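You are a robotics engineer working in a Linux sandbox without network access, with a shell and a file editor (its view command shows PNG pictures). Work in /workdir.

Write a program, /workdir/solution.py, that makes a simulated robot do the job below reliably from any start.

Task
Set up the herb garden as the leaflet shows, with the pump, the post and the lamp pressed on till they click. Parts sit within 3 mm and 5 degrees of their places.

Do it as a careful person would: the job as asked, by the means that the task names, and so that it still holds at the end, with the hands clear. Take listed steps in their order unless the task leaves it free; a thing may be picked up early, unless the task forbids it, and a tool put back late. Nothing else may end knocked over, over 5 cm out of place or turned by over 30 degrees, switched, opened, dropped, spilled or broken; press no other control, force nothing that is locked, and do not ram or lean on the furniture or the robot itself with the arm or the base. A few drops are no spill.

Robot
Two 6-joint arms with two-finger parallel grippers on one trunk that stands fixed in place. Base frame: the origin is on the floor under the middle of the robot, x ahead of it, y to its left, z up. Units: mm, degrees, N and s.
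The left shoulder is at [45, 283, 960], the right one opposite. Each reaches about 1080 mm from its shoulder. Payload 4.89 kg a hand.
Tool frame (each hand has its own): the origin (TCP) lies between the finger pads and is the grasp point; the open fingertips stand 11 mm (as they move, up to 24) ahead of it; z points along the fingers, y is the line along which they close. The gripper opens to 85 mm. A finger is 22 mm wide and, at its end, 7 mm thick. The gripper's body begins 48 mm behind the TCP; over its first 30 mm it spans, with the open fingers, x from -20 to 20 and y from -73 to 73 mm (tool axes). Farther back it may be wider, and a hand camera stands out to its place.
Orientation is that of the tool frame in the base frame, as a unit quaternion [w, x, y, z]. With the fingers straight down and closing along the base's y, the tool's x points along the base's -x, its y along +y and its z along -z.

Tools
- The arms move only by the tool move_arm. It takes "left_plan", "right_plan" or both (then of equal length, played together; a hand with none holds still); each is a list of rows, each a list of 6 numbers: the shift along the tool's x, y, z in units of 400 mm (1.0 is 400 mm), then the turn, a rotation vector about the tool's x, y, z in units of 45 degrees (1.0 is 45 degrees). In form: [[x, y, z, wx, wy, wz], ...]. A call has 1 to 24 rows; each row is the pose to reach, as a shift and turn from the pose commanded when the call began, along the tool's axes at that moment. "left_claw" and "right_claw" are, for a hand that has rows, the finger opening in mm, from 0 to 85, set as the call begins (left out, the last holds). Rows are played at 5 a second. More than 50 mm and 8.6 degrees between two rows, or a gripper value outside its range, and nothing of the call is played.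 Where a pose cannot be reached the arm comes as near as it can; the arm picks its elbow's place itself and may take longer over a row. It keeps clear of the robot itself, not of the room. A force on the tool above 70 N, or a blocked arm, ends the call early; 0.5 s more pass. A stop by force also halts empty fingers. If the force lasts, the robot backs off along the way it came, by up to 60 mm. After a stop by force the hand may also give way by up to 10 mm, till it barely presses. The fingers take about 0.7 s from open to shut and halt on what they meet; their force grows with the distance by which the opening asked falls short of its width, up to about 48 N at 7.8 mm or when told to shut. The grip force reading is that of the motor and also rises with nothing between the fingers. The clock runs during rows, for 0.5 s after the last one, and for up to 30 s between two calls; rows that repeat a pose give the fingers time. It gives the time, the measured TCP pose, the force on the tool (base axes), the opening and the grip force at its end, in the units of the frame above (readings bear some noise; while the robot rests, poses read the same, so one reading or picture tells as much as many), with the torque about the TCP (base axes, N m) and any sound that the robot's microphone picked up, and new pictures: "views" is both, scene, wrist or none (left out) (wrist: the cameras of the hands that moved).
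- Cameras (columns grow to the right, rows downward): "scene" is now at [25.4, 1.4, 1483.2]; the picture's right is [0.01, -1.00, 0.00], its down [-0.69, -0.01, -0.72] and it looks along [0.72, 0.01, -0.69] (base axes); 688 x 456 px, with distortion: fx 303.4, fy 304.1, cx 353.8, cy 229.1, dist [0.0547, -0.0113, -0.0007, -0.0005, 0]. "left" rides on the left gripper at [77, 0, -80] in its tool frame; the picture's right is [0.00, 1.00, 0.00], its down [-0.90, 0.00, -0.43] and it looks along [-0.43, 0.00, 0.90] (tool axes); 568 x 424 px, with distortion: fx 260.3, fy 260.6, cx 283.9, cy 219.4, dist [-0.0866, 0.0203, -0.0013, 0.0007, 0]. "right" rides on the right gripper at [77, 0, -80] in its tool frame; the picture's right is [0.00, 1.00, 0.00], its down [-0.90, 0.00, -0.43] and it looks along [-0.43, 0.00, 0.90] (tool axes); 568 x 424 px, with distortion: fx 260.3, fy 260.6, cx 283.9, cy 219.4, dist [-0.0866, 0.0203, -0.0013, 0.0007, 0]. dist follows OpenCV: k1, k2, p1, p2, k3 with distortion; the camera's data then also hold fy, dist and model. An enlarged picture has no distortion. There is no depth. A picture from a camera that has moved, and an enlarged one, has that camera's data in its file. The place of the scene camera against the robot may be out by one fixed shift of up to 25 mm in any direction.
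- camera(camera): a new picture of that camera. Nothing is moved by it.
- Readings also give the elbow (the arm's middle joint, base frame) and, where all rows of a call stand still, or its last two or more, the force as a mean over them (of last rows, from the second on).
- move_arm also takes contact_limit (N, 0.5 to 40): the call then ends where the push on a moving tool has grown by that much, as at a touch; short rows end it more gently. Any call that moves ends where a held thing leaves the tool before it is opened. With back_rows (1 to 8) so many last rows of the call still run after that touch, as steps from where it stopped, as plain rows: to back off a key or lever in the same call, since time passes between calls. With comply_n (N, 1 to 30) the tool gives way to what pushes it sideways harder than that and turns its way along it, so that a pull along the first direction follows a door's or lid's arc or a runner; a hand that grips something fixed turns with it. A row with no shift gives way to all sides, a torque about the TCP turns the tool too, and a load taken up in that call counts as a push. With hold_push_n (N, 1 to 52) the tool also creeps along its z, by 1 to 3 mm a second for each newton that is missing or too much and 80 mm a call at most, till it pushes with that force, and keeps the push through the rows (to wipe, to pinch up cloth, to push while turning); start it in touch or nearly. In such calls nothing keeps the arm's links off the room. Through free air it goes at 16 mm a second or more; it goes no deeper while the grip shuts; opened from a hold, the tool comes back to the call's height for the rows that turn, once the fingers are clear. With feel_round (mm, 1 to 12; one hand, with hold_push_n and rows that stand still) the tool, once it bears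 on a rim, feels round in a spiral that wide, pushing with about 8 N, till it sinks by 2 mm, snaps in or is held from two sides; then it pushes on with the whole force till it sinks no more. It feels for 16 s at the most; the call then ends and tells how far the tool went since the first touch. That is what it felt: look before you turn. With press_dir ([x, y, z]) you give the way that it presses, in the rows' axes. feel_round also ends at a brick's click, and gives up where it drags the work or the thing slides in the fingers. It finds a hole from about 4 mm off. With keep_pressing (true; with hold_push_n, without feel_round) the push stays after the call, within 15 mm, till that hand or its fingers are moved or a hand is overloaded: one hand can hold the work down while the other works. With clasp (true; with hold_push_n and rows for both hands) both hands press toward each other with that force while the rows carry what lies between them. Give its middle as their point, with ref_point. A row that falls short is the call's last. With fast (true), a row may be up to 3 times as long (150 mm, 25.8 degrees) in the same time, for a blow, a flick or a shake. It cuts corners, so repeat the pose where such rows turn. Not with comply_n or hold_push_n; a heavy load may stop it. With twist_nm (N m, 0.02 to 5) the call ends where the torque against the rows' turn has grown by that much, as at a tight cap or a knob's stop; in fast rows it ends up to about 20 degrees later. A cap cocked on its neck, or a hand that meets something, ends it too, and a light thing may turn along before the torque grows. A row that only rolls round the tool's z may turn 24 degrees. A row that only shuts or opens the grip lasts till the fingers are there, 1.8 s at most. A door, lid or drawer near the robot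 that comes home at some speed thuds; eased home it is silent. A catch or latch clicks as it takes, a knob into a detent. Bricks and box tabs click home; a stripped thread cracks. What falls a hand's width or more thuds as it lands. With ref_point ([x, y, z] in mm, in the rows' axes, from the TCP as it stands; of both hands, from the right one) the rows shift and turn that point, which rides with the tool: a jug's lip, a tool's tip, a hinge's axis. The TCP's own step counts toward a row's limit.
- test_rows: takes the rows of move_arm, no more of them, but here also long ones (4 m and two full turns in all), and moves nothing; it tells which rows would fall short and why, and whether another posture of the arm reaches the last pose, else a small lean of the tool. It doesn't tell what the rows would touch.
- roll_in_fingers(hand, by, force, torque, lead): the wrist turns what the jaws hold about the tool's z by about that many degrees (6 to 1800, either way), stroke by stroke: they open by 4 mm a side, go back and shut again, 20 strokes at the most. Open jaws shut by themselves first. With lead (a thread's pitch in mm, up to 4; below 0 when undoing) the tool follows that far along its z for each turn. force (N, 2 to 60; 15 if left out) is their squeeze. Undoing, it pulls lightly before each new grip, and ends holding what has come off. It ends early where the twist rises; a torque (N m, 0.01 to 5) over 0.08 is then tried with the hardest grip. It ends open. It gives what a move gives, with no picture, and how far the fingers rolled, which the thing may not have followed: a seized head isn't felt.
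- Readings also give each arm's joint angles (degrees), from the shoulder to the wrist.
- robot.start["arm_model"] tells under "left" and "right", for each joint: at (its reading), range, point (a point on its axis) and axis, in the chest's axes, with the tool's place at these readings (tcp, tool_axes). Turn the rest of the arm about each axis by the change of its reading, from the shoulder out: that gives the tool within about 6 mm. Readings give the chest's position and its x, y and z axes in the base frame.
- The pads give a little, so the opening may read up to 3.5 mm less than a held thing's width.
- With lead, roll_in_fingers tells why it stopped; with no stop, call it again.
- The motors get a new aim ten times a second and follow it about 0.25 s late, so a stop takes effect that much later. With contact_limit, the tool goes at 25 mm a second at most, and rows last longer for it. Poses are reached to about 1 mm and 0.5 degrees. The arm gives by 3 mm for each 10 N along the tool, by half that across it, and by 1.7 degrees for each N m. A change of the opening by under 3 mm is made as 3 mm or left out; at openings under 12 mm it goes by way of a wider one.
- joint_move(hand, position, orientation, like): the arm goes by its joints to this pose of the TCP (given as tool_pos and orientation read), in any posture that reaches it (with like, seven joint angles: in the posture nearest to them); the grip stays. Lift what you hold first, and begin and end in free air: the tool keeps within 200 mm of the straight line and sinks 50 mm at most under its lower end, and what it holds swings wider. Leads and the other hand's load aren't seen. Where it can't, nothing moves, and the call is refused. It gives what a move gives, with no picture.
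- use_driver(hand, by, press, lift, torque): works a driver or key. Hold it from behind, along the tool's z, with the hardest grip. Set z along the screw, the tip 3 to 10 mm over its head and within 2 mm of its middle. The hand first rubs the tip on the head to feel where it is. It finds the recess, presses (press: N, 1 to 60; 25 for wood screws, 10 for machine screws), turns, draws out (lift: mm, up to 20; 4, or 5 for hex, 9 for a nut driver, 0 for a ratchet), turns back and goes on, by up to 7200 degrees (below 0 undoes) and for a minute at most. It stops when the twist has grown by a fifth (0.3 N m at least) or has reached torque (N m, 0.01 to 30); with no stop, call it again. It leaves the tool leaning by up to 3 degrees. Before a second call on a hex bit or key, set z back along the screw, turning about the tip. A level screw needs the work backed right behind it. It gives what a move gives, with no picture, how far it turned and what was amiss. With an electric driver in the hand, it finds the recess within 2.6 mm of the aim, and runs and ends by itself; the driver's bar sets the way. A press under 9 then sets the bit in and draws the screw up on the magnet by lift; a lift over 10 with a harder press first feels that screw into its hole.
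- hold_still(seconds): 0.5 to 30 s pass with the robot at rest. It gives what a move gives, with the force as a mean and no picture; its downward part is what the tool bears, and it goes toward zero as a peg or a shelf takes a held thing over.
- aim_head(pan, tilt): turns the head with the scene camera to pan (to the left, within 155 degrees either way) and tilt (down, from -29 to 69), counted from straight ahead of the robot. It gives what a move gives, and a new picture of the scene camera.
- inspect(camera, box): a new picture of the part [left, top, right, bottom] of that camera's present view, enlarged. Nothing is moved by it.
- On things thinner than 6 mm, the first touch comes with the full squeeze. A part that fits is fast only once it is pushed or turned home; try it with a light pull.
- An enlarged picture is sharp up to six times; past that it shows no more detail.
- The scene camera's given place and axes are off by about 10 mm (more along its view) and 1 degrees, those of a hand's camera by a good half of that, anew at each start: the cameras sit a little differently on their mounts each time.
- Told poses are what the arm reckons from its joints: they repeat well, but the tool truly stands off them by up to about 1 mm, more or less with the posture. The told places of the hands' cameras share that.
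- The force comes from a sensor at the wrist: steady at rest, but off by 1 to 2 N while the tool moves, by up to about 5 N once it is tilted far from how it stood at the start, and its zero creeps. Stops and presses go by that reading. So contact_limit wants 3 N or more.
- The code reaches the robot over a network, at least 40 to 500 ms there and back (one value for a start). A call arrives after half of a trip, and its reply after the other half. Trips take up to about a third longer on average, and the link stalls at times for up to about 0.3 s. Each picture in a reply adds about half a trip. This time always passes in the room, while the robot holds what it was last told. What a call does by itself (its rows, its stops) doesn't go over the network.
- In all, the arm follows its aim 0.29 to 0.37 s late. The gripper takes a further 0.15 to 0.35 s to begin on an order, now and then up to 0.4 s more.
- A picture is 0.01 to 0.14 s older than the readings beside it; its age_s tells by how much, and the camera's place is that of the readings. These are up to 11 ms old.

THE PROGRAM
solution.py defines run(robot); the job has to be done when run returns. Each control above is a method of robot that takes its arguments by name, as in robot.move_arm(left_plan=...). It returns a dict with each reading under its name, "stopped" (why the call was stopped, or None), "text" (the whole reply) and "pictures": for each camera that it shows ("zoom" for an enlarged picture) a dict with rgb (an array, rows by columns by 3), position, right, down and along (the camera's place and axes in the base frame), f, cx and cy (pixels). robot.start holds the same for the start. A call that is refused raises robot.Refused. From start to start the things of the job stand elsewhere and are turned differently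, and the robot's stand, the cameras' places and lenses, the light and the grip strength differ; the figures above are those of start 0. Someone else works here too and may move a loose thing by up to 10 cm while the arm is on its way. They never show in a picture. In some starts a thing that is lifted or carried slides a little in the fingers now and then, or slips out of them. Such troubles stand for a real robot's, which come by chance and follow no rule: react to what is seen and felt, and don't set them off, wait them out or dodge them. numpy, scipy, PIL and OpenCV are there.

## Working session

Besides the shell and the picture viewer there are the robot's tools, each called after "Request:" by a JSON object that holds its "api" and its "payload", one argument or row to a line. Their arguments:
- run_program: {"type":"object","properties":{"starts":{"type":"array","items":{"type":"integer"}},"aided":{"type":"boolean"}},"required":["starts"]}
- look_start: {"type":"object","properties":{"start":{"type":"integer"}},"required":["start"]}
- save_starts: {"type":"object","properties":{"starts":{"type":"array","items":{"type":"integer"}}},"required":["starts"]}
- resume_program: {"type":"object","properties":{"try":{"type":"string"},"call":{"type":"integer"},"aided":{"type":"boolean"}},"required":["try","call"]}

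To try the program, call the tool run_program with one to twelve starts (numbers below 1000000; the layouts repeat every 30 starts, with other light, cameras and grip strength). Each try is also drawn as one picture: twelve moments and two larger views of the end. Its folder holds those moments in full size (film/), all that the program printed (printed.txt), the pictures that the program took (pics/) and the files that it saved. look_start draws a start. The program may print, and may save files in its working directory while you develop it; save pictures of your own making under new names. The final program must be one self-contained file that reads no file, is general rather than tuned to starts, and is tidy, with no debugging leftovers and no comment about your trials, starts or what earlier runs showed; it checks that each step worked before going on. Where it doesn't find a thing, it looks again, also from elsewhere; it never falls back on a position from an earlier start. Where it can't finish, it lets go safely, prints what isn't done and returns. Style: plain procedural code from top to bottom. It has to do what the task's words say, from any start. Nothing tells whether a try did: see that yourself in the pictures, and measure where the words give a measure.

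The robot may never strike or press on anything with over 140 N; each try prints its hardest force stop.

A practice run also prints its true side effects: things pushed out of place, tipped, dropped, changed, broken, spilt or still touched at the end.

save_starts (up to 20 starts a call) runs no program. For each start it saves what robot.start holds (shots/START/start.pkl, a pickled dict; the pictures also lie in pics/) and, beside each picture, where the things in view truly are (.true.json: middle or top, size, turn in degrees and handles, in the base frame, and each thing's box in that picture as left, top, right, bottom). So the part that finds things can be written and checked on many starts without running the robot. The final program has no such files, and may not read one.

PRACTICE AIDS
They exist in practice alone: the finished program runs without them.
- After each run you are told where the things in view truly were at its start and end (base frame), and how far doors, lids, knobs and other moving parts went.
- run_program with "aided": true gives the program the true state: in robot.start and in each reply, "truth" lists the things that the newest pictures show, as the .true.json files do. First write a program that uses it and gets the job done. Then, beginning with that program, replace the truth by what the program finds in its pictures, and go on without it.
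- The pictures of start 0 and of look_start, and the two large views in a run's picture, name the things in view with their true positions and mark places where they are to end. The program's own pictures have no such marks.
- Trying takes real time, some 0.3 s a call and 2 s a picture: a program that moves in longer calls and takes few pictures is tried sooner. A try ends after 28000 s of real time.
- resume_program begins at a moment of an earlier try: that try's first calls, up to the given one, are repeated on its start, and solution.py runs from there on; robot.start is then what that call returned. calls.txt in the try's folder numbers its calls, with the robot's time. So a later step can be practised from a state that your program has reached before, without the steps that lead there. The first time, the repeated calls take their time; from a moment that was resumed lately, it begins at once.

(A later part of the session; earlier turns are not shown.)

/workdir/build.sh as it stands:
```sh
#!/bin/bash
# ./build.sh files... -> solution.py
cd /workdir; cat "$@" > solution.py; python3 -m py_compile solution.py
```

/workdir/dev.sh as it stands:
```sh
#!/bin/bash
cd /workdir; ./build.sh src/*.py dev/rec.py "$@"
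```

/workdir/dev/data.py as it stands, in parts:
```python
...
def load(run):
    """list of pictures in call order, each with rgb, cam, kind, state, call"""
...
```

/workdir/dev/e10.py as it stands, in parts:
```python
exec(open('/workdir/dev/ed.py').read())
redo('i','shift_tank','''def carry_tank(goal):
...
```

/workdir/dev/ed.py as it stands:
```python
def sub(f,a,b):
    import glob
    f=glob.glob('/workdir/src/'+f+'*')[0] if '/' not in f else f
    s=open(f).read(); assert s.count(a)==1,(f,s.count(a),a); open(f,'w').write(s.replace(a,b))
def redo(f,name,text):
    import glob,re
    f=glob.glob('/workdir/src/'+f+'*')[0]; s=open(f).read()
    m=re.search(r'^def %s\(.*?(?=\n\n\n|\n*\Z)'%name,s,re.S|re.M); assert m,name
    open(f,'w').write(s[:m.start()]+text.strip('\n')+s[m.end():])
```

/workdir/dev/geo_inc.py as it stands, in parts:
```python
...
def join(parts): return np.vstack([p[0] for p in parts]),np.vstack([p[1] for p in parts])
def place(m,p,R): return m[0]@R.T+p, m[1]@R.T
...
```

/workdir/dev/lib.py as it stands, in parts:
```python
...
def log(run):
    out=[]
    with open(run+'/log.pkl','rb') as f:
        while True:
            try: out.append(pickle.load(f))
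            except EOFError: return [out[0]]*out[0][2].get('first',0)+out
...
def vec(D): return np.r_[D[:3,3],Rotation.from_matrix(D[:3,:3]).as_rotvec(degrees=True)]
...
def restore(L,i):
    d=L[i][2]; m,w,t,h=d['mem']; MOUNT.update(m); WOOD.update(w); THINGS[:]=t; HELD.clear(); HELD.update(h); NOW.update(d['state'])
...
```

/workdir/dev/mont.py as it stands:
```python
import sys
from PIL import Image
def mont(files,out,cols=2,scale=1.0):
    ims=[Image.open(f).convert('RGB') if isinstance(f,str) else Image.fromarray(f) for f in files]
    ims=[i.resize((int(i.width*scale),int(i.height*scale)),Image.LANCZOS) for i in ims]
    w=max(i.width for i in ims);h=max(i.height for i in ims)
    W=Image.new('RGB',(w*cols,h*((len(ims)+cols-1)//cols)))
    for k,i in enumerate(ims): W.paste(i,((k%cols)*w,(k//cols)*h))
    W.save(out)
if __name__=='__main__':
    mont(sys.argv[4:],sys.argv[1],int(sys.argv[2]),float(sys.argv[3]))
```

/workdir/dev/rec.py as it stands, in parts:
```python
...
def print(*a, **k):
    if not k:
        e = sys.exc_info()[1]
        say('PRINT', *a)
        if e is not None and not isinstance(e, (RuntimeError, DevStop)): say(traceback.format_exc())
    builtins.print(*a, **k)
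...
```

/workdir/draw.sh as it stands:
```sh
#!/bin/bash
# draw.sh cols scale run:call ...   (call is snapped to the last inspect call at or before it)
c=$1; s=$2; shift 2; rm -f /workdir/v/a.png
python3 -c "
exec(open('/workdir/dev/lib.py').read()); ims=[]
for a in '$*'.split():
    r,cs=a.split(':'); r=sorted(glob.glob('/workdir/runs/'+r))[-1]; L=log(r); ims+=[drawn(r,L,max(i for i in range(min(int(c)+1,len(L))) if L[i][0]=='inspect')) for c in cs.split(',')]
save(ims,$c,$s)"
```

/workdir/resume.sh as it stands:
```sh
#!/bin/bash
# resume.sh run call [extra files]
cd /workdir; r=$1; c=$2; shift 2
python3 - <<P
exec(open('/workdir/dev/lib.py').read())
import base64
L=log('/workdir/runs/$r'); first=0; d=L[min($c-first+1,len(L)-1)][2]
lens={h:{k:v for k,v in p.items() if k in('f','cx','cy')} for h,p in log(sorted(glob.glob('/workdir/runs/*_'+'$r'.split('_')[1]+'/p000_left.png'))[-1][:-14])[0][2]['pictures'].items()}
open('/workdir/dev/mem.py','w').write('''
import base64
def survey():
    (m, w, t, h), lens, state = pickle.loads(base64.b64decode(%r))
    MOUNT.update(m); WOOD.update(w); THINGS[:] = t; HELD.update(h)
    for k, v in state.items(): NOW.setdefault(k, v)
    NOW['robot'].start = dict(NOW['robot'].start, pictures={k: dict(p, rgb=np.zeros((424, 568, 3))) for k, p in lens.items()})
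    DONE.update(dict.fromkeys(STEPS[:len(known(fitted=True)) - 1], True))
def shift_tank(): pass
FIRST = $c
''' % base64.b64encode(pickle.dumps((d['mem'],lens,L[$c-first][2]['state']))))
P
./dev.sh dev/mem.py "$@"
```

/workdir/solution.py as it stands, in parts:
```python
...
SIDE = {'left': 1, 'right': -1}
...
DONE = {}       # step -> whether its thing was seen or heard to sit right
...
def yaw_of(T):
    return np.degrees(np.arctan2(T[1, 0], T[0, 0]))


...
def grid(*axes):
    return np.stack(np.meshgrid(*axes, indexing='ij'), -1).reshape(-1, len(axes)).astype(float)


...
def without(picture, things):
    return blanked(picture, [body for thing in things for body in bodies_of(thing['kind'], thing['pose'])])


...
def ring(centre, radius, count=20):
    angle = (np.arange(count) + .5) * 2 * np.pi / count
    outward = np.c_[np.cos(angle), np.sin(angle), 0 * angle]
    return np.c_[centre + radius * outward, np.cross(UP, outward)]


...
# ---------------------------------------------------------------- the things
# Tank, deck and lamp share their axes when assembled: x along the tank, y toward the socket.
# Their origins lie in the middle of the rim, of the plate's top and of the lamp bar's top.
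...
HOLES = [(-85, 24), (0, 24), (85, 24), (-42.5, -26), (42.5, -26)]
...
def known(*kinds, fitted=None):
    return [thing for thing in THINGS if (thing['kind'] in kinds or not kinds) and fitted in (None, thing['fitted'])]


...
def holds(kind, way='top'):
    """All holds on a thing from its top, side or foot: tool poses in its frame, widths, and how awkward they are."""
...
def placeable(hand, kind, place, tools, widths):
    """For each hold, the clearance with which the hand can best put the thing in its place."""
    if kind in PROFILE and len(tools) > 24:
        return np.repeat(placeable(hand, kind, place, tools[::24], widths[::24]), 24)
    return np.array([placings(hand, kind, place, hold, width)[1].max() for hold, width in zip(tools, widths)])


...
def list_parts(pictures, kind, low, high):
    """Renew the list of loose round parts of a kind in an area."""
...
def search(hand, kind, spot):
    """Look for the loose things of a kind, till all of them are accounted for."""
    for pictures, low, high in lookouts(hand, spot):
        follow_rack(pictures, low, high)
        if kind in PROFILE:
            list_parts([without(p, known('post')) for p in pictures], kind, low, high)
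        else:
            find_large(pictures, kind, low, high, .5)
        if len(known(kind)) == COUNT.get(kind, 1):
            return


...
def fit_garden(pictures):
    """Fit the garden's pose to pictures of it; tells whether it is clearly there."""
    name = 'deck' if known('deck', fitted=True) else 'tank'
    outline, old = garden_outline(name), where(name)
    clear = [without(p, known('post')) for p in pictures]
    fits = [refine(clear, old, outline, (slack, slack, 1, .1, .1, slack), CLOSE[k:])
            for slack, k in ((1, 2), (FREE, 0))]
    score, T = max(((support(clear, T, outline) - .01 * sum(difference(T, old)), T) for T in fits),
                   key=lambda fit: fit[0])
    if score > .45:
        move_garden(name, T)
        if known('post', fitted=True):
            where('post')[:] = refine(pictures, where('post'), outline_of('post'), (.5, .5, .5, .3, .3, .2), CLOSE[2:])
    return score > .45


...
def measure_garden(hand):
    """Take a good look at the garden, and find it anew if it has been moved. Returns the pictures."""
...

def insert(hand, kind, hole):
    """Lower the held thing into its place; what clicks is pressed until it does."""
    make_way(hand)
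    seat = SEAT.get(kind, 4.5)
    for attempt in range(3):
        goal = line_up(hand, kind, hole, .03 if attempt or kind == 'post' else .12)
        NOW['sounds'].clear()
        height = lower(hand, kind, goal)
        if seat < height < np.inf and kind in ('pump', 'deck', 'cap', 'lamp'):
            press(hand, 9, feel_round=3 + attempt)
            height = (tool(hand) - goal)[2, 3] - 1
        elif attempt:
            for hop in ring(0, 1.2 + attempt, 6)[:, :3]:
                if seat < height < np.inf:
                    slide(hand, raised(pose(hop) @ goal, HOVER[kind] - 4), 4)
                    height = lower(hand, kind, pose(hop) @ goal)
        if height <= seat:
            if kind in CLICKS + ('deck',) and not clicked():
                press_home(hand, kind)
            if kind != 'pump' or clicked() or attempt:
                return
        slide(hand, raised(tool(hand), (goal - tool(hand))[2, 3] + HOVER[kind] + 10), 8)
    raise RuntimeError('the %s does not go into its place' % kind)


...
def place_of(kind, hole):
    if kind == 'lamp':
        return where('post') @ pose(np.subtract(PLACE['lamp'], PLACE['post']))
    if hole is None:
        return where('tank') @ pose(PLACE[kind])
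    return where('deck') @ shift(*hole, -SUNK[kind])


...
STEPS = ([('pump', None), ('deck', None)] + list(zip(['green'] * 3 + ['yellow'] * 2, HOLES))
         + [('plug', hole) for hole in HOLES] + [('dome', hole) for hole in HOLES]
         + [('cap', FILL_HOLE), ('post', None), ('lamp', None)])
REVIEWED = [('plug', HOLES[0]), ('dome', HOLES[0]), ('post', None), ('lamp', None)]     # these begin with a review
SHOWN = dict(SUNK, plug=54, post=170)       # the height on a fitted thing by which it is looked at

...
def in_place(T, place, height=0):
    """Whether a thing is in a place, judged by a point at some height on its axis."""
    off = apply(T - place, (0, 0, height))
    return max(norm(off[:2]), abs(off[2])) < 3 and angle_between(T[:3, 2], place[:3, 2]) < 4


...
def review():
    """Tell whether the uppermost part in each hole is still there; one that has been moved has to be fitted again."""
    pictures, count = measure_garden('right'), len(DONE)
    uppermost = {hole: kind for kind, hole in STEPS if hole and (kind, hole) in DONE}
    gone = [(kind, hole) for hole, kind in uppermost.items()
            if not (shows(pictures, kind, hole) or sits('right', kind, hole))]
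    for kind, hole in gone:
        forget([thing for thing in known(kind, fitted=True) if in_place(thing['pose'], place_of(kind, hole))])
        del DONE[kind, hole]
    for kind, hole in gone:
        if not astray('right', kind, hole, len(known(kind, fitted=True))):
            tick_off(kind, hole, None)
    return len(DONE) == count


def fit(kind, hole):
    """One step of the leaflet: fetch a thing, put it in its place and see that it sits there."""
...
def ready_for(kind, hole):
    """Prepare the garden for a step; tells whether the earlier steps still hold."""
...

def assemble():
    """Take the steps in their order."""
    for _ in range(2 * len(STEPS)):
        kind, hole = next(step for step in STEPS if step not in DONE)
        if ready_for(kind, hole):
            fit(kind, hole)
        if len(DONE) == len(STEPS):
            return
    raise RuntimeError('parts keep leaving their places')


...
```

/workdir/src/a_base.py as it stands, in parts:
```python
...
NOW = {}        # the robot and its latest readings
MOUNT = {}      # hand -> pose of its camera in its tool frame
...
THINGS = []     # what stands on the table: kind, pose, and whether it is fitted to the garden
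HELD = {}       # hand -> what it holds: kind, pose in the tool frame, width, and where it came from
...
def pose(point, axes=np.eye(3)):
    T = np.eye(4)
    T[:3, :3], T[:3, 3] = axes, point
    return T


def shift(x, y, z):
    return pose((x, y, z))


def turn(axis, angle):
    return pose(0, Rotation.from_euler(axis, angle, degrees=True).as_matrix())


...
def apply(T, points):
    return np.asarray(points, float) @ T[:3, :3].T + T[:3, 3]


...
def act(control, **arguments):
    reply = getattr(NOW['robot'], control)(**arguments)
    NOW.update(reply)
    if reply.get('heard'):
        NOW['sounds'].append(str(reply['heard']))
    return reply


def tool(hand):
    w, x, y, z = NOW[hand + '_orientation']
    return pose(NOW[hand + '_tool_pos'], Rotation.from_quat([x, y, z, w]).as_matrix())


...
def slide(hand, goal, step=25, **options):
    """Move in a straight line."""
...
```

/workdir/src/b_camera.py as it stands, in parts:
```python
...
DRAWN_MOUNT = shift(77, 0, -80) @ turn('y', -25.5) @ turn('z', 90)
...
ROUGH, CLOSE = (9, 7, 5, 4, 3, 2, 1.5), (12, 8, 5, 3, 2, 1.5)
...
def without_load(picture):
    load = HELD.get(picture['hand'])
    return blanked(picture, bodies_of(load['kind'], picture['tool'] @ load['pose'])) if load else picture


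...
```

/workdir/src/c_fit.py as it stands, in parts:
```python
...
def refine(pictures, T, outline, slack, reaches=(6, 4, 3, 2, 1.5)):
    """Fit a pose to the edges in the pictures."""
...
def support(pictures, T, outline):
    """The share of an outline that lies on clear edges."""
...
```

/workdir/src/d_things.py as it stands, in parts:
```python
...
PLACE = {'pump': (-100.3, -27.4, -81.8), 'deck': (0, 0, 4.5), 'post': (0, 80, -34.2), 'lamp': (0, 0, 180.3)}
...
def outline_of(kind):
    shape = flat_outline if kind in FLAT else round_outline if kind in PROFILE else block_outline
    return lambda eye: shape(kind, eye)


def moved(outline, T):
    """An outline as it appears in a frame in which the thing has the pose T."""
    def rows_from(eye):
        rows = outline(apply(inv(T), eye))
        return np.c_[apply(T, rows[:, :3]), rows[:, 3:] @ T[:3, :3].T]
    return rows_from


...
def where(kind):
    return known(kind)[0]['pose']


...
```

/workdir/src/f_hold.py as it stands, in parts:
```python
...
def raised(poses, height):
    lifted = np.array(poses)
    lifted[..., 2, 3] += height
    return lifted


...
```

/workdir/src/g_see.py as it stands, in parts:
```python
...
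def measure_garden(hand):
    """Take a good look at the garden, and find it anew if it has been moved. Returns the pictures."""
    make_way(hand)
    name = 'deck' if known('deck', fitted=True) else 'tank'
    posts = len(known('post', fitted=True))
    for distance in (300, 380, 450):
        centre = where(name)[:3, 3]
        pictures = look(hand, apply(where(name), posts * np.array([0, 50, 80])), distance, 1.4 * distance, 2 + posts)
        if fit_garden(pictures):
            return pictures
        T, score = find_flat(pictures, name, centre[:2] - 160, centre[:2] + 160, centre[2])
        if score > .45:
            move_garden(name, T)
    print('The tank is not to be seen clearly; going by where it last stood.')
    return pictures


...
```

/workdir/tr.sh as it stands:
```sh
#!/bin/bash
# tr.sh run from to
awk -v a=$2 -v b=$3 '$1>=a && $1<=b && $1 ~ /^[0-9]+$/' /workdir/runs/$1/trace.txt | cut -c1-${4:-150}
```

View /workdir/v/a.png

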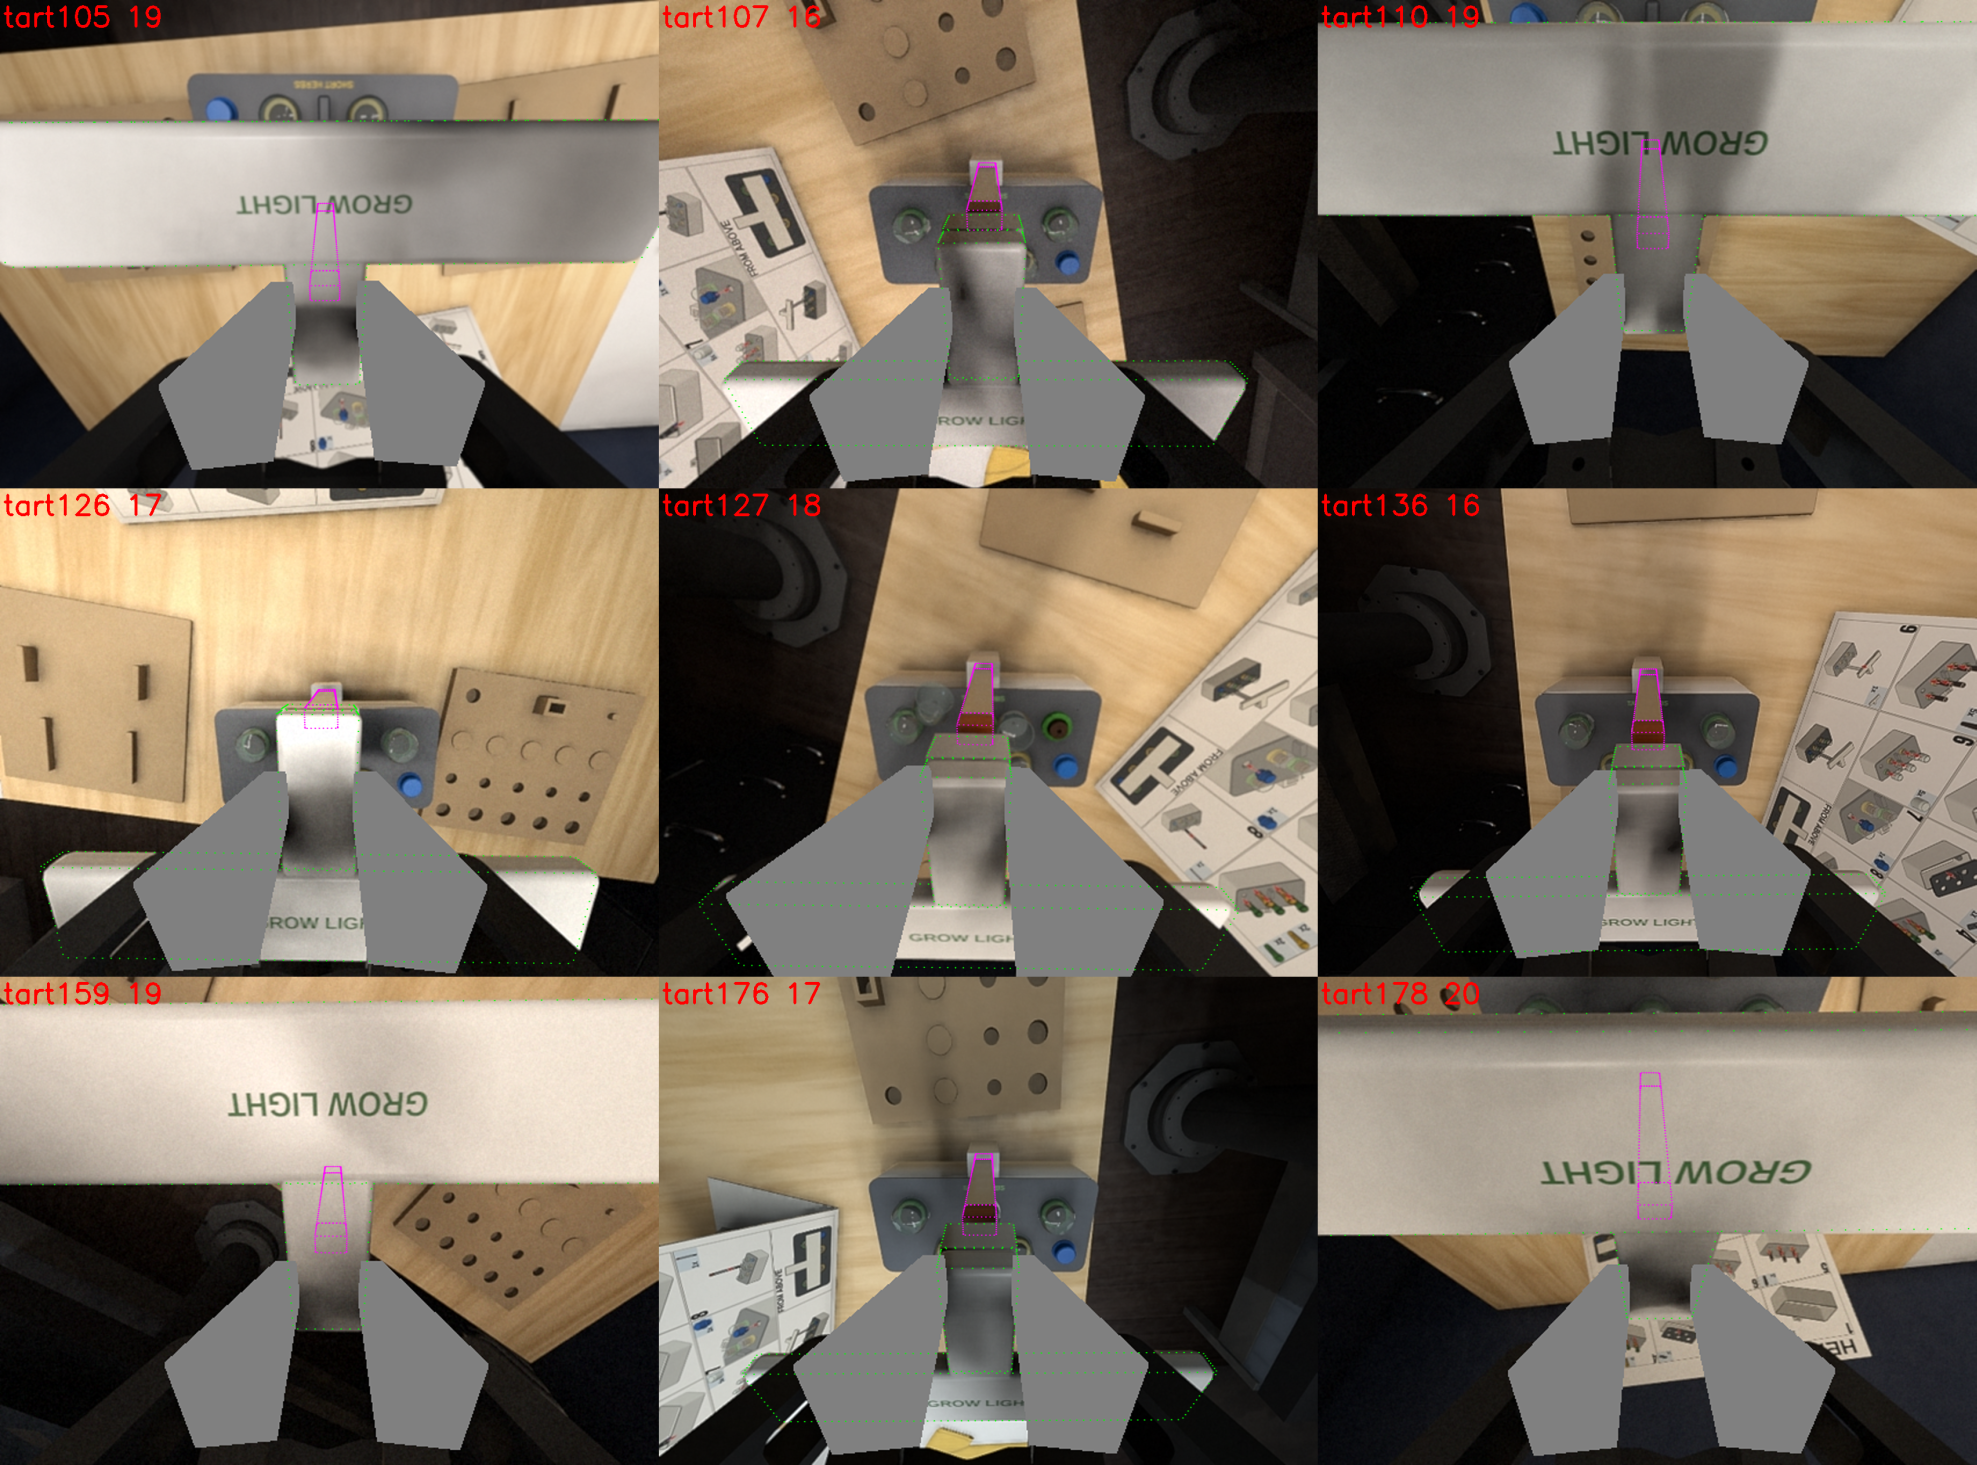

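```bash
cd /workdir; export OMP_NUM_THREADS=1; cat > dev/q10.py <<'E'
exec(open('/workdir/dev/lib.py').read())
for run,p,h,m,t,held,low,state,before in sorted(pickle.load(open('/workdir/dev/lampdata.pkl','rb')),key=lambda d:d[6]):
    MOUNT.update(m); THINGS[:]=t; HELD.clear(); HELD.update(held); NOW.update(state)
    post=where('post'); top=post@shift(0,0,190); q=without_load(p)
    def tip(eye):
        rows=moved(outline_of('post'),shift(0,0,-190))(eye); return rows[rows[:,2]>-45]
    T=refine([q],top,tip,(1.5,1.5,.05,.01,.01,.3),CLOSE[2:]); s=support([q],T,tip)
    M=p['tool']@HELD[h]['pose']@shift(0,80,-34)
    def block(eye):
        rows=moved(outline_of('lamp'),shift(0,-80,34))(eye); return rows[rows[:,1]>-30]
    U=refine([p],M,block,(.5,1.5,.3,.5,.3,.3),CLOSE[2:]); s2=support([p],U,block)
    a,b=vec(inv(top)@T),vec(inv(M)@U)
    print(run[-8:],'low %5.1f'%low,'cam %4.0f'%(inv(HELD[h]['pose'])@DRAWN_MOUNT)[1,3],'post',a[:2],'%.2f'%s,'mouth',b[:4],'%.2f'%s2,'need',(a-b)[:2],'| held change',vec(inv(before@shift(0,80,-34))@HELD[h]['pose']@shift(0,80,-34))[:4].round(1),'post vs tank',vec(inv(where('tank')@pose(PLACE['post'])@shift(0,0,200))@post@shift(0,0,200))[:4].round(1))
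E
python3 dev/q10.py
```

```text
start154 low   1.1 cam  131 post [-0.34 -0.12] 0.97 mouth [-0.04  0.01  0.01  0.05] 0.92 need [-0.3  -0.14] | held change [-0.2  0.1  0.1  0.1] post vs tank [-0.5  0.6 -0.6 -0.2]
start130 low   1.7 cam  127 post [0.2  0.19] 0.95 mouth [-0.1   0.25  0.    0.1 ] 0.86 need [ 0.3  -0.06] | held change [-0.1  0.  -0.4 -0.9] post vs tank [-0.2 -0.2 -0.3  0.1]
start128 low   1.9 cam  170 post [ 0.42 -0.34] 0.88 mouth [ 0.06 -0.02  0.02  0.06] 0.79 need [ 0.36 -0.31] | held change [ 0.1 -0.4  0.1 -0.9] post vs tank [ 0.5  0.  -0.3 -0.1]
start179 low   2.0 cam  151 post [-0.04 -0.36] 0.97 mouth [0.12 0.23 0.01 0.06] 0.78 need [-0.16 -0.59] | held change [ 0.2  0.6 -0.1 -0.3] post vs tank [ 0.   1.1 -0.1 -0.2]
start175 low   2.0 cam  129 post [-0.13  0.23] 0.95 mouth [-0.02  0.    0.01  0.1 ] 0.88 need [-0.11  0.22] | held change [ 0.1 -0.  -0.1 -0.3] post vs tank [ 0.2  1.3 -0.2 -0.3]
start108 low   2.1 cam  108 post [ 0.03 -0.01] 0.01 mouth [-0.09  0.73  0.   -0.05] 0.71 need [ 0.12 -0.74] | held change [-0.5  0.3  0.1 -0.1] post vs tank [-0.4  0.2  0.1 -0. ]
_start91 low   2.1 cam  152 post [ 0.1  -0.62] 0.94 mouth [ 0.11  0.14 -0.01 -0.07] 0.86 need [-0.01 -0.76] | held change [ 0.4  0.6 -0.1 -0.2] post vs tank [-0.   0.4  0.  -0. ]
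start139 low   2.3 cam  128 post [ 0.   -0.19] 0.97 mouth [-0.08  0.05  0.02  0.12] 0.87 need [ 0.08 -0.24] | held change [-0.3  0.2 -0.2 -0.9] post vs tank [ 0.3  0.5 -0.7 -0.2]
start133 low   2.9 cam  172 post [-0.17  0.16] 0.86 mouth [-0.06 -0.16  0.    0.06] 0.82 need [-0.11  0.32] | held change [-0.3  0.2  0.1  1. ] post vs tank [ 0.3  0.5  0.1 -0.1]
start162 low   2.9 cam  170 post [ 0.08 -0.44] 0.83 mouth [-0.17  0.07  0.01  0.04] 0.79 need [ 0.25 -0.5 ] | held change [-0.1 -0.6  0.  -1.1] post vs tank [-0.   0.1  0.  -0. ]
start173 low   3.0 cam  151 post [ 0.2  -0.53] 0.91 mouth [ 0.23  0.18 -0.    0.06] 0.81 need [-0.03 -0.72] | held change [ 0.2 -0.1 -0.  -0.8] post vs tank [ 0.   1.2 -0.  -0.3]
start150 low   3.0 cam    0 post [0. 0.] 0.00 mouth [ 0.    0.76  0.04 -0.03] 0.48 need [-0.   -0.76] | held change [ 0.1 -0.7  0.   0.4] post vs tank [-0.5  0.3 -0.   0.1]
start125 low   3.3 cam  170 post [ 0.26 -0.36] 0.91 mouth [-0.    0.17  0.01  0.06] 0.80 need [ 0.26 -0.53] | held change [-0.  -0.2 -0.  -0.5] post vs tank [-0.8 -0.1 -0.   0.1]
start174 low   3.4 cam  170 post [ 0.05 -0.17] 0.87 mouth [-0.22  0.08  0.02  0.06] 0.89 need [ 0.27 -0.25] | held change [-0.1 -0.7  0.1 -1.1] post vs tank [-0.7 -0.  -0.1 -0.1]
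start134 low   4.0 cam   55 post [ 0. -0.] 0.00 mouth [-0.06  0.01 -0.01 -0.  ] 0.93 need [ 0.06 -0.01] | held change [-0.2  0.2 -0.  -0.6] post vs tank [-0.2  0.8 -0.8 -0.1]
start147 low   5.5 cam  -18 post [0. 0.] 0.00 mouth [ 0.    0.28  0.02 -0.01] 0.39 need [-0.   -0.28] | held change [-0.  -1.5  1.7 -0.1] post vs tank [-0.6  0.9 -0.3 -0.2]
start101 low   5.7 cam    8 post [-0.  0.] 0.00 mouth [ 0.03  0.02 -0.   -0.  ] 0.56 need [-0.03 -0.02] | held change [0.  1.2 0.7 4.7] post vs tank [-0.2  1.9  0.4 -0.3]
_start90 low   6.3 cam    1 post [0. 0.] 0.00 mouth [-0.    0.34  0.02 -0.02] 0.46 need [ 0.   -0.34] | held change [-0.  -0.4  0.1  0.5] post vs tank [-0.1  1.1  0.6 -0.1]
start107 low  15.7 cam  128 post [-0.38 -0.39] 0.94 mouth [0.16 0.33 0.   0.08] 0.63 need [-0.54 -0.72] | held change [ 0.3 -0.4 -0.2 -0.6] post vs tank [-0.2  0.8  0.1 -0.1]
start136 low  16.2 cam  154 post [ 0.05 -0.12] 0.85 mouth [-0.01 -0.2   0.01  0.04] 0.57 need [0.07 0.08] | held change [-0.1 -0.4  0.1  0.5] post vs tank [-1.   0.4 -0.  -0.1]
start126 low  16.6 cam  106 post [0. 0.] 0.00 mouth [-0.01 -0.05  0.   -0.02] 0.74 need [0.01 0.05] | held change [ 0.4 -0.6 -0.4 -0.7] post vs tank [ 0.5 -0.7  0.4  0. ]
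start176 low  16.8 cam  161 post [0.04 0.37] 0.89 mouth [-0.06  0.15  0.02  0.06] 0.82 need [0.11 0.22] | held change [-0.   2.5 -0.5  5.6] post vs tank [-0.3  0.4 -0.1 -0.1]
start127 low  17.6 cam  153 post [ 0.2  -0.47] 0.89 mouth [ 0.07 -0.02  0.02  0.06] 0.64 need [ 0.13 -0.45] | held change [ 0.  -0.2  0.   0.1] post vs tank [ 0.   0.8 -0.3 -0.2]
start159 low  19.0 cam    0 post [0. 0.] 0.00 mouth [-0.    1.26  0.05 -0.05] 0.44 need [ 0.   -1.26] | held change [ 0.1 -1.   0.1 -0.3] post vs tank [-0.7  1.4  0.  -0.3]
start105 low  19.0 cam  -24 post [0. 0.] 0.00 mouth [ 0.05  0.02  0.   -0.  ] 0.31 need [-0.05 -0.02] | held change [-0.1 -0.1  0.   0. ] post vs tank [ 0.1  0.6  0.2 -0.1]
start110 low  19.3 cam  -21 post [-0.  0.] 0.00 mouth [-0.    0.78  0.05 -0.02] 0.05 need [ 0.   -0.78] | held change [ 0.1 -1.9 -0.1 -1.7] post vs tank [-0.6  1.2  0.  -0.2]
start178 low  19.5 cam  -34 post [0. 0.] 0.00 mouth [ 0.    0.17  0.02 -0.  ] 0.06 need [-0.   -0.17] | held change [ 0.1 -0.9 -0.1 -0.7] post vs tank [ 0.5 -0.4  0.  -0.1]
```

```bash
cd /workdir; cat > dev/x2.py <<'E'

def run(robot):
    NOW.update(robot.start, robot=robot, sounds=[], missed=[])
    h = 'left'; goal = raised(tool(h), -17.4); A = turn('z', 8)
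    HELD[h] = {'kind': 'lamp', 'width': 32, 'pose': np.eye(4)}
    slide(h, raised(goal, 24), 4)
    for y in np.arange(-3, 3.1, .75):
        row = []
        for x in np.arange(-2.25, 2.3, .75):
            g = pose(apply(A, (x, y, 0))) @ goal
            slide(h, raised(g, 24), 4); before = apply(inv(A), (tool(h) - goal)[:3, 3]); F0 = np.array(NOW[h + '_wrist_force'])
            t = slide(h, raised(g, 9), 2.6, contact_limit=4)
            d = apply(inv(A), (tool(h) - goal)[:3, 3])
            row.append('(%4.1f %4.1f)%4.1f%s' % (*before[:2], d[2], '*' if t else ' '))
            slide(h, raised(tool(h), 24 - d[2]), 4)
        r = act('camera', camera='scene')
        print(' '.join(row), [t['centre'] for t in r['truth'] if 'tank' in t['name']], NOW['sounds'])
E
./build.sh src/*.py dev/x2.py
```

```text
(no output)
```

Request:
{"api": "resume_program", "payload": {
  "try": "036_start182",
  "call": 421,
  "aided": true
}}

```text
start 182: the program ran to its end; ended at 1193 s after 199 calls; force stops 0; side effects: herb lamp is still touched; picture: runs/038_start182/film.png
truly, at the start (base frame, mm): garden tank middle [770.0, 14.0, 777.0], turned 8.0 degrees; planting deck middle [708.0, 363.0, 756.0], turned -90.0 degrees; green pod basket middle [633.0, -145.0, 759.0], turned 68.0 degrees; peat plug middle [753.0, -126.0, 762.0], turned -2.0 degrees; pod dome middle [792.0, -172.0, 765.0], turned -90.0 degrees; green pod basket middle [675.0, -280.0, 764.0], turned -90.0 degrees; peat plug middle [730.0, -226.0, 767.0], turned -90.0 degrees; pod dome middle [792.0, -226.0, 765.0], turned -90.0 degrees; green pod basket middle [608.0, -371.0, 759.0], turned 18.0 degrees; peat plug middle [730.0, -280.0, 767.0], turned -90.0 degrees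; pod dome middle [792.0, -280.0, 765.0], turned -90.0 degrees; yellow pod basket middle [624.0, -217.0, 759.0], turned 125.0 degrees; peat plug middle [952.0, -245.0, 762.0], turned 42.0 degrees; pod dome middle [792.0, -334.0, 765.0], turned -90.0 degrees; yellow pod basket middle [661.0, -451.0, 759.0], turned 121.0 degrees; peat plug middle [730.0, -388.0, 767.0], turned -90.0 degrees
truly, at the end (base frame, mm): garden tank middle [768.0, 11.0, 777.0], turned 8.0 degrees; planting deck middle [770.0, -3.0, 831.0], turned 8.0 degrees; green pod basket middle [766.0, 21.0, 810.0], turned 106.0 degrees; peat plug middle [816.0, -23.0, 817.0], turned 4.0 degrees; pod dome middle [683.0, 9.0, 846.0], turned -67.0 degrees; green pod basket middle [683.0, 9.0, 810.0], turned -67.0 degrees; peat plug middle [732.0, -34.0, 817.0], turned -82.0 degrees; pod dome middle [766.0, 22.0, 846.0], turned -67.0 degrees; green pod basket middle [850.0, 33.0, 810.0], turned -89.0 degrees; peat plug middle [766.0, 22.0, 817.0], turned -68.0 degrees; pod dome middle [850.0, 33.0, 846.0], turned -67.0 degrees; yellow pod basket middle [731.0, -35.0, 810.0], turned 124.0 degrees; peat plug middle [851.0, 33.0, 817.0], turned 63.0 degrees; pod dome middle [815.0, -23.0, 846.0], turned -67.0 degrees; yellow pod basket middle [815.0, -22.0, 810.0], turned 161.0 degrees; peat plug middle [683.0, 9.0, 817.0], turned -52.0 degrees
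(-2.1 -2.2)18.9* (-2.2 -2.6)18.2* (-0.4 -3.4)17.9* ( 0.4 -3.2)18.8* ( 0.5 -2.7)17.4* ( 0.9 -3.0)18.5* ( 1.8 -2.9)18.7* [[768.0, 11.0, 777.0]] []
(-2.3 -2.3)18.8* (-2.0 -2.2)17.8* (-1.0 -2.8)17.2* ( 0.1 -2.7)15.8* ( 0.4 -2.4)16.1* ( 2.3 -2.2)18.3* ( 1.9 -2.3)18.8* [[768.0, 11.0, 777.0]] []
(-1.8 -1.5)18.3* (-1.8 -1.4)17.3* (-1.3 -1.5) 8.9  (-0.3 -1.2) 9.1  ( 1.2 -1.8)16.2* ( 1.2 -1.2)16.6* ( 1.6 -1.5)18.5* [[768.0, 11.0, 777.0]] []
(-1.8 -1.2)18.5* (-1.9 -0.6)17.2* (-1.1 -1.1)18.0* ( 0.1  0.1) 8.5  ( 0.7 -1.1) 9.2  ( 2.1 -0.8) 9.1  ( 1.8 -0.9)19.4* [[768.0, 11.0, 777.0]] []
(-2.2  0.5)18.9* (-2.1 -0.8)17.4* (-0.8 -0.3)17.6* (-0.0  0.6)17.0* ( 0.9  0.5)17.6* ( 1.8  0.0)17.6* ( 2.0 -0.2)18.0* [[768.0, 11.0, 777.0]] []
(-2.4  0.8)17.6* (-1.5  0.4)18.8* (-1.5  0.6)18.3* (-0.8  1.1)17.4* ( 0.2  0.9)17.5* ( 1.8  0.6)17.6* ( 1.7  0.1)18.4* [[768.0, 11.0, 777.0]] []
(-2.7  1.7)19.5* (-1.2  1.4)19.1* (-1.1  1.4)18.6* (-0.3  0.7)19.0* ( 0.9  1.4)19.0* ( 0.6  1.7)18.5* ( 2.0  2.1)18.6* [[768.0, 11.0, 777.0]] []
(-1.6  1.9)20.0* (-1.7  1.8)20.1* (-0.4  2.3)20.2* (-0.1  2.0)19.5* ( 0.2  2.3)18.9* ( 1.6  2.1)19.2* ( 2.0  2.7)20.1* [[768.0, 11.0, 777.0]] []
(-2.6  2.2)20.3* (-1.6  3.0)20.1* (-0.9  2.0)20.0* ( 0.1  2.9)20.1* ( 0.9  2.7)20.2* ( 2.1  3.7)20.1* ( 1.6  2.4)20.2* [[768.0, 11.0, 777.0]] []
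```

```bash
cd /workdir; cp dev/sol_036.py solution.py; cat dev/ed.py; grep -n "def hops\|FINISH" src/*.py; python3 - <<'E'
exec(open('/workdir/dev/ed.py').read())
sub('h','''def insert(hand, kind, hole):''','''def hops(kind, attempt):
    """Small shifts at which a thing that has met a rim is lowered anew, the nearest first."""
    if kind == 'lamp':      # feeling round on top of the post would rock the whole garden
        steps = sorted(grid((0, -2, 2), range(-3, 4), [0]), key=lambda step: np.hypot(.8 * step[0], step[1] + .2))
        return steps[1:] @ where('tank')[:3, :3].T
    return ring(0, 1.2 + attempt, 6)[:, :3] if attempt else []


def insert(hand, kind, hole):''')
sub('h','''('pump', 'deck', 'cap', 'lamp'):''','''('pump', 'deck', 'cap'):''')
sub('h','''        elif attempt:
            for hop in ring(0, 1.2 + attempt, 6)[:, :3]:
''','''        else:
            for hop in hops(kind, attempt):
''')
sub('g',"clear = [without(p, known('post')) for p in pictures]","clear = [without(p, known('post', 'lamp')) for p in pictures]")
sub('g',"list_parts([without(p, known('post')) for p in pictures]","list_parts([without(p, known('post', 'lamp')) for p in pictures]")
sub('i',"""REVIEWED = [('plug', HOLES[0]), ('dome', HOLES[0]), ('post', None), ('lamp', None)]     # these begin with a review
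""","""FINISH = ('finish', None)
REVIEWED = [('plug', HOLES[0]), ('dome', HOLES[0]), ('post', None), ('lamp', None), FINISH]     # a review comes first
""")
sub('i',"""    pictures, count = measure_garden('right'), len(DONE)
""","""    pictures, count = [without(p, known('lamp')) for p in measure_garden('right')], len(DONE)
""")
redo('i','assemble','''def assemble():
    """Take the steps in their order, till the last review finds all in place."""
    for _ in range(2 * len(STEPS)):
        step = next(step for step in STEPS + [FINISH] if step not in DONE)
        if ready_for(*step):
            if step == FINISH:
                return
            fit(*step)
    raise RuntimeError('parts keep leaving their places')
''')
E
export OMP_NUM_THREADS=1; cat > dev/q11.py <<'E'
exec(open('/workdir/dev/lib.py').read())
for run in sorted(glob.glob('/workdir/runs/035_*')):
    L=log(run); restore(L,len(L)-1)
    if not known('lamp',fitted=True): continue
    out=[]
    for hole in HOLES:
        P=place_of('dome',hole); mine=[t for t in known('dome',fitted=True) if in_place(t['pose'],P)]
        for t in mine: t['fitted']=False
        tools,widths,sl=holds('dome'); s=''
        for h in SIDE:
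            r=placeable(h,'dome',P,tools,widths); s+='%s%3.0f/%2.0f '%(h[0],r.max(),sl[r.argmax()])
        out.append(s)
        for t in mine: t['fitted']=True
    print(run[-3:],'%4.0f'%yaw_of(where('tank')),' | '.join(out))
E
python3 dev/q11.py
```

```text
def sub(f,a,b):
    import glob
    f=glob.glob('/workdir/src/'+f+'*')[0] if '/' not in f else f
    s=open(f).read(); assert s.count(a)==1,(f,s.count(a),a); open(f,'w').write(s.replace(a,b))
def redo(f,name,text):
    import glob,re
    f=glob.glob('/workdir/src/'+f+'*')[0]; s=open(f).read()
    m=re.search(r'^def %s\(.*?(?=\n\n\n|\n*\Z)'%name,s,re.S|re.M); assert m,name
    open(f,'w').write(s[:m.start()]+text.strip('\n')+s[m.end():])
150   90 l  1/36 r  1/36  | l-16/36 r-16/36  | l  1/36 r  1/36  | l-17/36 r-14/36  | l-13/36 r-17/36 
154 -178 l-17/36 r  0/36  | l-17/36 r-17/36  | l  0/36 r  0/36  | l  2/36 r -2/36  | l  2/36 r  1/36 
159  127 l -2/36 r -1/36  | l-17/36 r-17/36  | l -1/36 r -1/36  | l  2/36 r-12/36  | l  3/36 r-12/36 
162    8 l  0/36 r -1/36  | l-17/36 r-17/36  | l  0/36 r-17/36  | l  1/36 r  2/36  | l-10/36 r  2/36 
173  179 l-14/12 r-10/36  | l-16/36 r-16/36  | l -0/36 r -0/36  | l  3/36 r-23/36  | l  3/36 r-12/36 
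174   -2 l -0/36 r -1/36  | l-17/36 r-17/36  | l -0/36 r-18/36  | l -1/36 r  3/36  | l-17/36 r  3/36 
175 -166 l-14/12 r -9/36  | l-17/36 r-17/36  | l -1/36 r -1/36  | l  3/36 r-18/36  | l  3/36 r -1/36 
176  175 l-16/12 r  0/36  | l-17/36 r-17/36  | l  0/36 r  0/36  | l  2/36 r -9/36  | l  2/36 r -2/36 
178 -101 l-12/24 r-18/36  | l-18/36 r-17/36  | l-18/36 r -9/36  | l  2/36 r  2/36  | l  2/36 r  2/36 
179  176 l -8/36 r -0/36  | l-17/36 r-18/36  | l  0/36 r  0/36  | l  2/36 r-17/36  | l  2/36 r -9/36 
```

```bash
cd /workdir; python3 - <<'E'
exec(open('/workdir/dev/ed.py').read())
redo('i','assemble','''def assemble():
    """Take the steps in their order, and look the garden over at the end."""
    for _ in range(2 * len(STEPS)):
        step = next(step for step in STEPS + [FINISH] if step not in DONE)
        ready = ready_for(*step)
        if step == FINISH:
            if not ready:
                raise RuntimeError('there is no room under the lamp to fit a part anew')
            return
        if ready:
            fit(*step)
    raise RuntimeError('parts keep leaving their places')
''')
E
for r in 035_start178 035_start159 035_start176; do grep -n "insert left lamp\|fit lamp None\|pick left lamp\|=lower" runs/$r/trace.txt | tail -4 | cut -c1-110; done; ./resume.sh 035_start178 $(( $(grep "fit lamp None" runs/035_start178/trace.txt | awk '{print $1}') - 1 )); tail -3 dev/mem.py | cut -c1-100
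```

```text
433:404  957 fit lamp None
438:413  981  pick left lamp<910.7 281.9 772.6 y-69.8 t1.4> <798.4 -20.7 1004.2 y-101.4 t0.2>
443:422  999  insert left lamp None
446:427 1009   =lower 19.40 <866.3 -34.2 1031.5 y168.3 t155.7> F[-1.9  0.5 -1.7] w32.0 g49
389:342  834 fit lamp None
394:351  856  pick left lamp<898.7 422.3 752.6 y-85.0 t10.3> <728.7 44.0 1004.0 y127.2 t0.4>
399:360  876  insert left lamp None
402:365  887   =lower 18.78 <667.9 -3.7 1028.3 y36.8 t179.2> F[-0.3  0.4  1.8] w31.9 g52
525:558 1314 fit lamp None
530:566 1334  pick left lamp<828.1 430.7 773.0 y-93.4 t0.7> <756.1 37.6 1004.9 y175.5 t0.1>
535:576 1354  insert left lamp None
538:580 1364   =lower 16.89 <750.7 -39.5 1028.8 y-94.7 t174.3> F[ 1.3 -0.8 -1.4] w32.0 g46
    DONE.update(dict.fromkeys(STEPS[:len(known(fitted=True)) - 1], True))
def shift_tank(): pass
FIRST = 403
```

Request:
{"api": "resume_program", "payload": {
  "try": "035_start178",
  "call": 403,
  "aided": true
}}

```text
start 178: the program ran to its end; ended at 1061 s after 47 calls; force stops 0; side effects: none; picture: runs/039_start178/film.png
truly, at the start (base frame, mm): garden tank middle [810.0, -23.0, 777.0], turned -102.0 degrees; planting deck middle [768.0, 323.0, 756.0], turned -80.0 degrees; green pod basket middle [725.0, -222.0, 764.0], turned -90.0 degrees; peat plug middle [780.0, -222.0, 767.0], turned -90.0 degrees; pod dome middle [842.0, -222.0, 765.0], turned -90.0 degrees; green pod basket middle [671.0, -394.0, 759.0], turned 167.0 degrees; peat plug middle [780.0, -276.0, 767.0], turned -90.0 degrees; pod dome middle [842.0, -276.0, 765.0], turned -90.0 degrees; green pod basket middle [725.0, -384.0, 764.0], turned -90.0 degrees; peat plug middle [663.0, -318.0, 762.0], turned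 -146.0 degrees; pod dome middle [842.0, -330.0, 765.0], turned -90.0 degrees; yellow pod basket middle [667.0, -261.0, 759.0], turned -173.0 degrees; peat plug middle [780.0, -384.0, 767.0], turned -90.0 degrees; pod dome middle [842.0, -384.0, 765.0], turned -90.0 degrees; yellow pod basket middle [769.0, -487.0, 759.0], turned 140.0 degrees; peat plug middle [780.0, -438.0, 767.0], turned -90.0 degrees
truly, at the end (base frame, mm): garden tank middle [812.0, -24.0, 777.0], turned -101.0 degrees; planting deck middle [798.0, -21.0, 831.0], turned -101.0 degrees; green pod basket middle [806.0, -109.0, 810.0], turned -86.0 degrees; peat plug middle [805.0, -110.0, 817.0], turned -86.0 degrees; pod dome middle [839.0, 57.0, 846.0], turned -117.0 degrees; green pod basket middle [839.0, 57.0, 810.0], turned 79.0 degrees; peat plug middle [823.0, -26.0, 817.0], turned -72.0 degrees; pod dome middle [805.0, -109.0, 846.0], turned -71.0 degrees; green pod basket middle [823.0, -26.0, 810.0], turned -54.0 degrees; peat plug middle [838.0, 57.0, 817.0], turned -111.0 degrees; pod dome middle [782.0, 26.0, 846.0], turned -71.0 degrees; yellow pod basket middle [782.0, 26.0, 810.0], turned -157.0 degrees; peat plug middle [782.0, 25.0, 817.0], turned -56.0 degrees; pod dome middle [822.0, -25.0, 846.0], turned -26.0 degrees; yellow pod basket middle [764.0, -58.0, 810.0], turned 173.0 degrees; peat plug middle [765.0, -58.0, 817.0], turned -55.0 degrees
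The herb garden is set up.
cpu 6
```

```bash
cd /workdir; ./tr.sh 039_start178 420 460 150; export OMP_NUM_THREADS=1; ./draw.sh 3 .7 039_start178:$(python3 -c "
exec(open('/workdir/dev/lib.py').read()); L=log('/workdir/runs/039_start178'); print(','.join(str(i) for i in [i for i in range(405,len(L)) if L[i][0]=='inspect'][-3:]))")
```

```text
422  995   =fit_loose True lamp<910.6 281.7 770.7 y-69.8 t2.3> s0.69 b0.00
424 1000   =fit_loose True lamp<910.6 281.6 770.5 y-69.8 t2.0> s0.70 b0.00
426 1005   =clasp True <974.7 305.6 781.4 y-159.9 t154.0> F[-1.3  0.5 -1.2] w32.0 g48
427 1007  =pick True 
427 1007  insert left lamp None
430 1013    =fit_load 0.80 lamp<66.1 -0.6 -22.2 y-90.2 t155.6>
431 1016   =line_up <866.8 -34.3 1011.2 y168.3 t155.7> 
432 1017   =lower 18.92 <867.1 -34.8 1030.1 y168.3 t156.0> F[-3.1  0.  -2.6] w32.0 g49
434 1020   =lower 14.92 <866.0 -34.2 1026.1 y168.3 t155.5> F[-0.8 -1.  -1.8] w32.0 g49
436 1024   =lower 6.52 <866.8 -34.5 1017.7 y168.4 t155.8> F[-3.1 -0.2 -0.8] w32.0 g48
437 1026   =press None <866.3 -34.3 1015.1 y168.6 t155.2> F[-5.6  0.5  9.7] w32.0 g49
438 1028   =press None <866.2 -34.5 1015.0 y168.4 t155.3> F[-5.1  1.8 20.6] w32.0 g48
439 1030   =press None <866.3 -34.5 1014.9 y168.6 t155.4> F[-4.3  2.3 27.2] w32.0 g49
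439 1030      ! move_arm stopped= [array([ 866.6,  -34.5, 1013.8])] heard=snap
440 1033   =press None <866.6 -34.5 1013.8 y168.4 t155.8> F[-7.8  0.9 37.5] w32.0 g49
441 1035   =press None <866.5 -34.3 1013.8 y168.6 t155.9> F[-3.5 -0.3  0.6] w32.0 g49
442 1038  =release <798.4 -21.2 1007.1 y-101.2 t0.3> <866.5 -34.3 1067.2 y168.6 t155.8> F[-0.7  0.4 -0.5] w42.2 g0
442 1038  =tick_off None fit lamp True
442 1038 review
442 1038  measure_garden right
450 1055   =fit_garden True <799.4 -22.0 824.2 y-101.4 t0.0> s0.67
450 1055  =measure_garden [pic pic pic] 
450 1055  =shows True dome n3 s0.50 [-0.1 -0.2  0.2  0.  -0.  -0. ]
450 1055  =shows True dome n3 s0.74 [ 0.1  0.  -0.   0.   0.   0. ]
450 1055  =shows True dome n3 s0.60 [ 0.3 -0.2 -0.   0.   0.  -0. ]
450 1055  =shows True dome n3 s0.47 [-0.   0.  -0.1  0.   0.   0. ]
450 1055  =shows True dome n3 s0.51 [ 0.5 -0.5 -0.   0.   0.   0. ]
450 1055  =shows True cap n3 s0.65 [-0.5 -0.1 -0.2  0.  -0.  -0. ]
450 1055 =review True 
451 1061 PRINT The herb garden is set up.
451 1061 PRINT cpu 6
```

View /workdir/v/a.png

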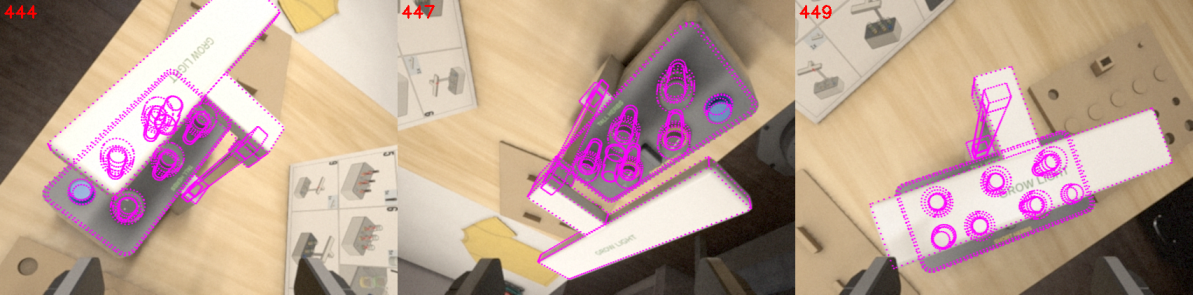

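```bash
cd /workdir; python3 - <<'E'
exec(open('/workdir/dev/ed.py').read())
sub('g',"""    posts = len(known('post', fitted=True))
""","""    posts = len(known('post', fitted=True))
    aim = (0, 50, 80) if posts and not known('lamp', fitted=True) else (0, 0, 0)
""")
sub('g',"apply(where(name), posts * np.array([0, 50, 80]))","apply(where(name), aim)")
E
./resume.sh 033_start127 354; tail -1 dev/mem.py; python3 - <<'E'
s=open('/workdir/dev/mem.py').read()
s+='''
REVIEWED.remove(('lamp', None))
'''
open('/workdir/dev/mem.py','w').write(s)
E
./dev.sh dev/mem.py
```

```text
FIRST = 354
```

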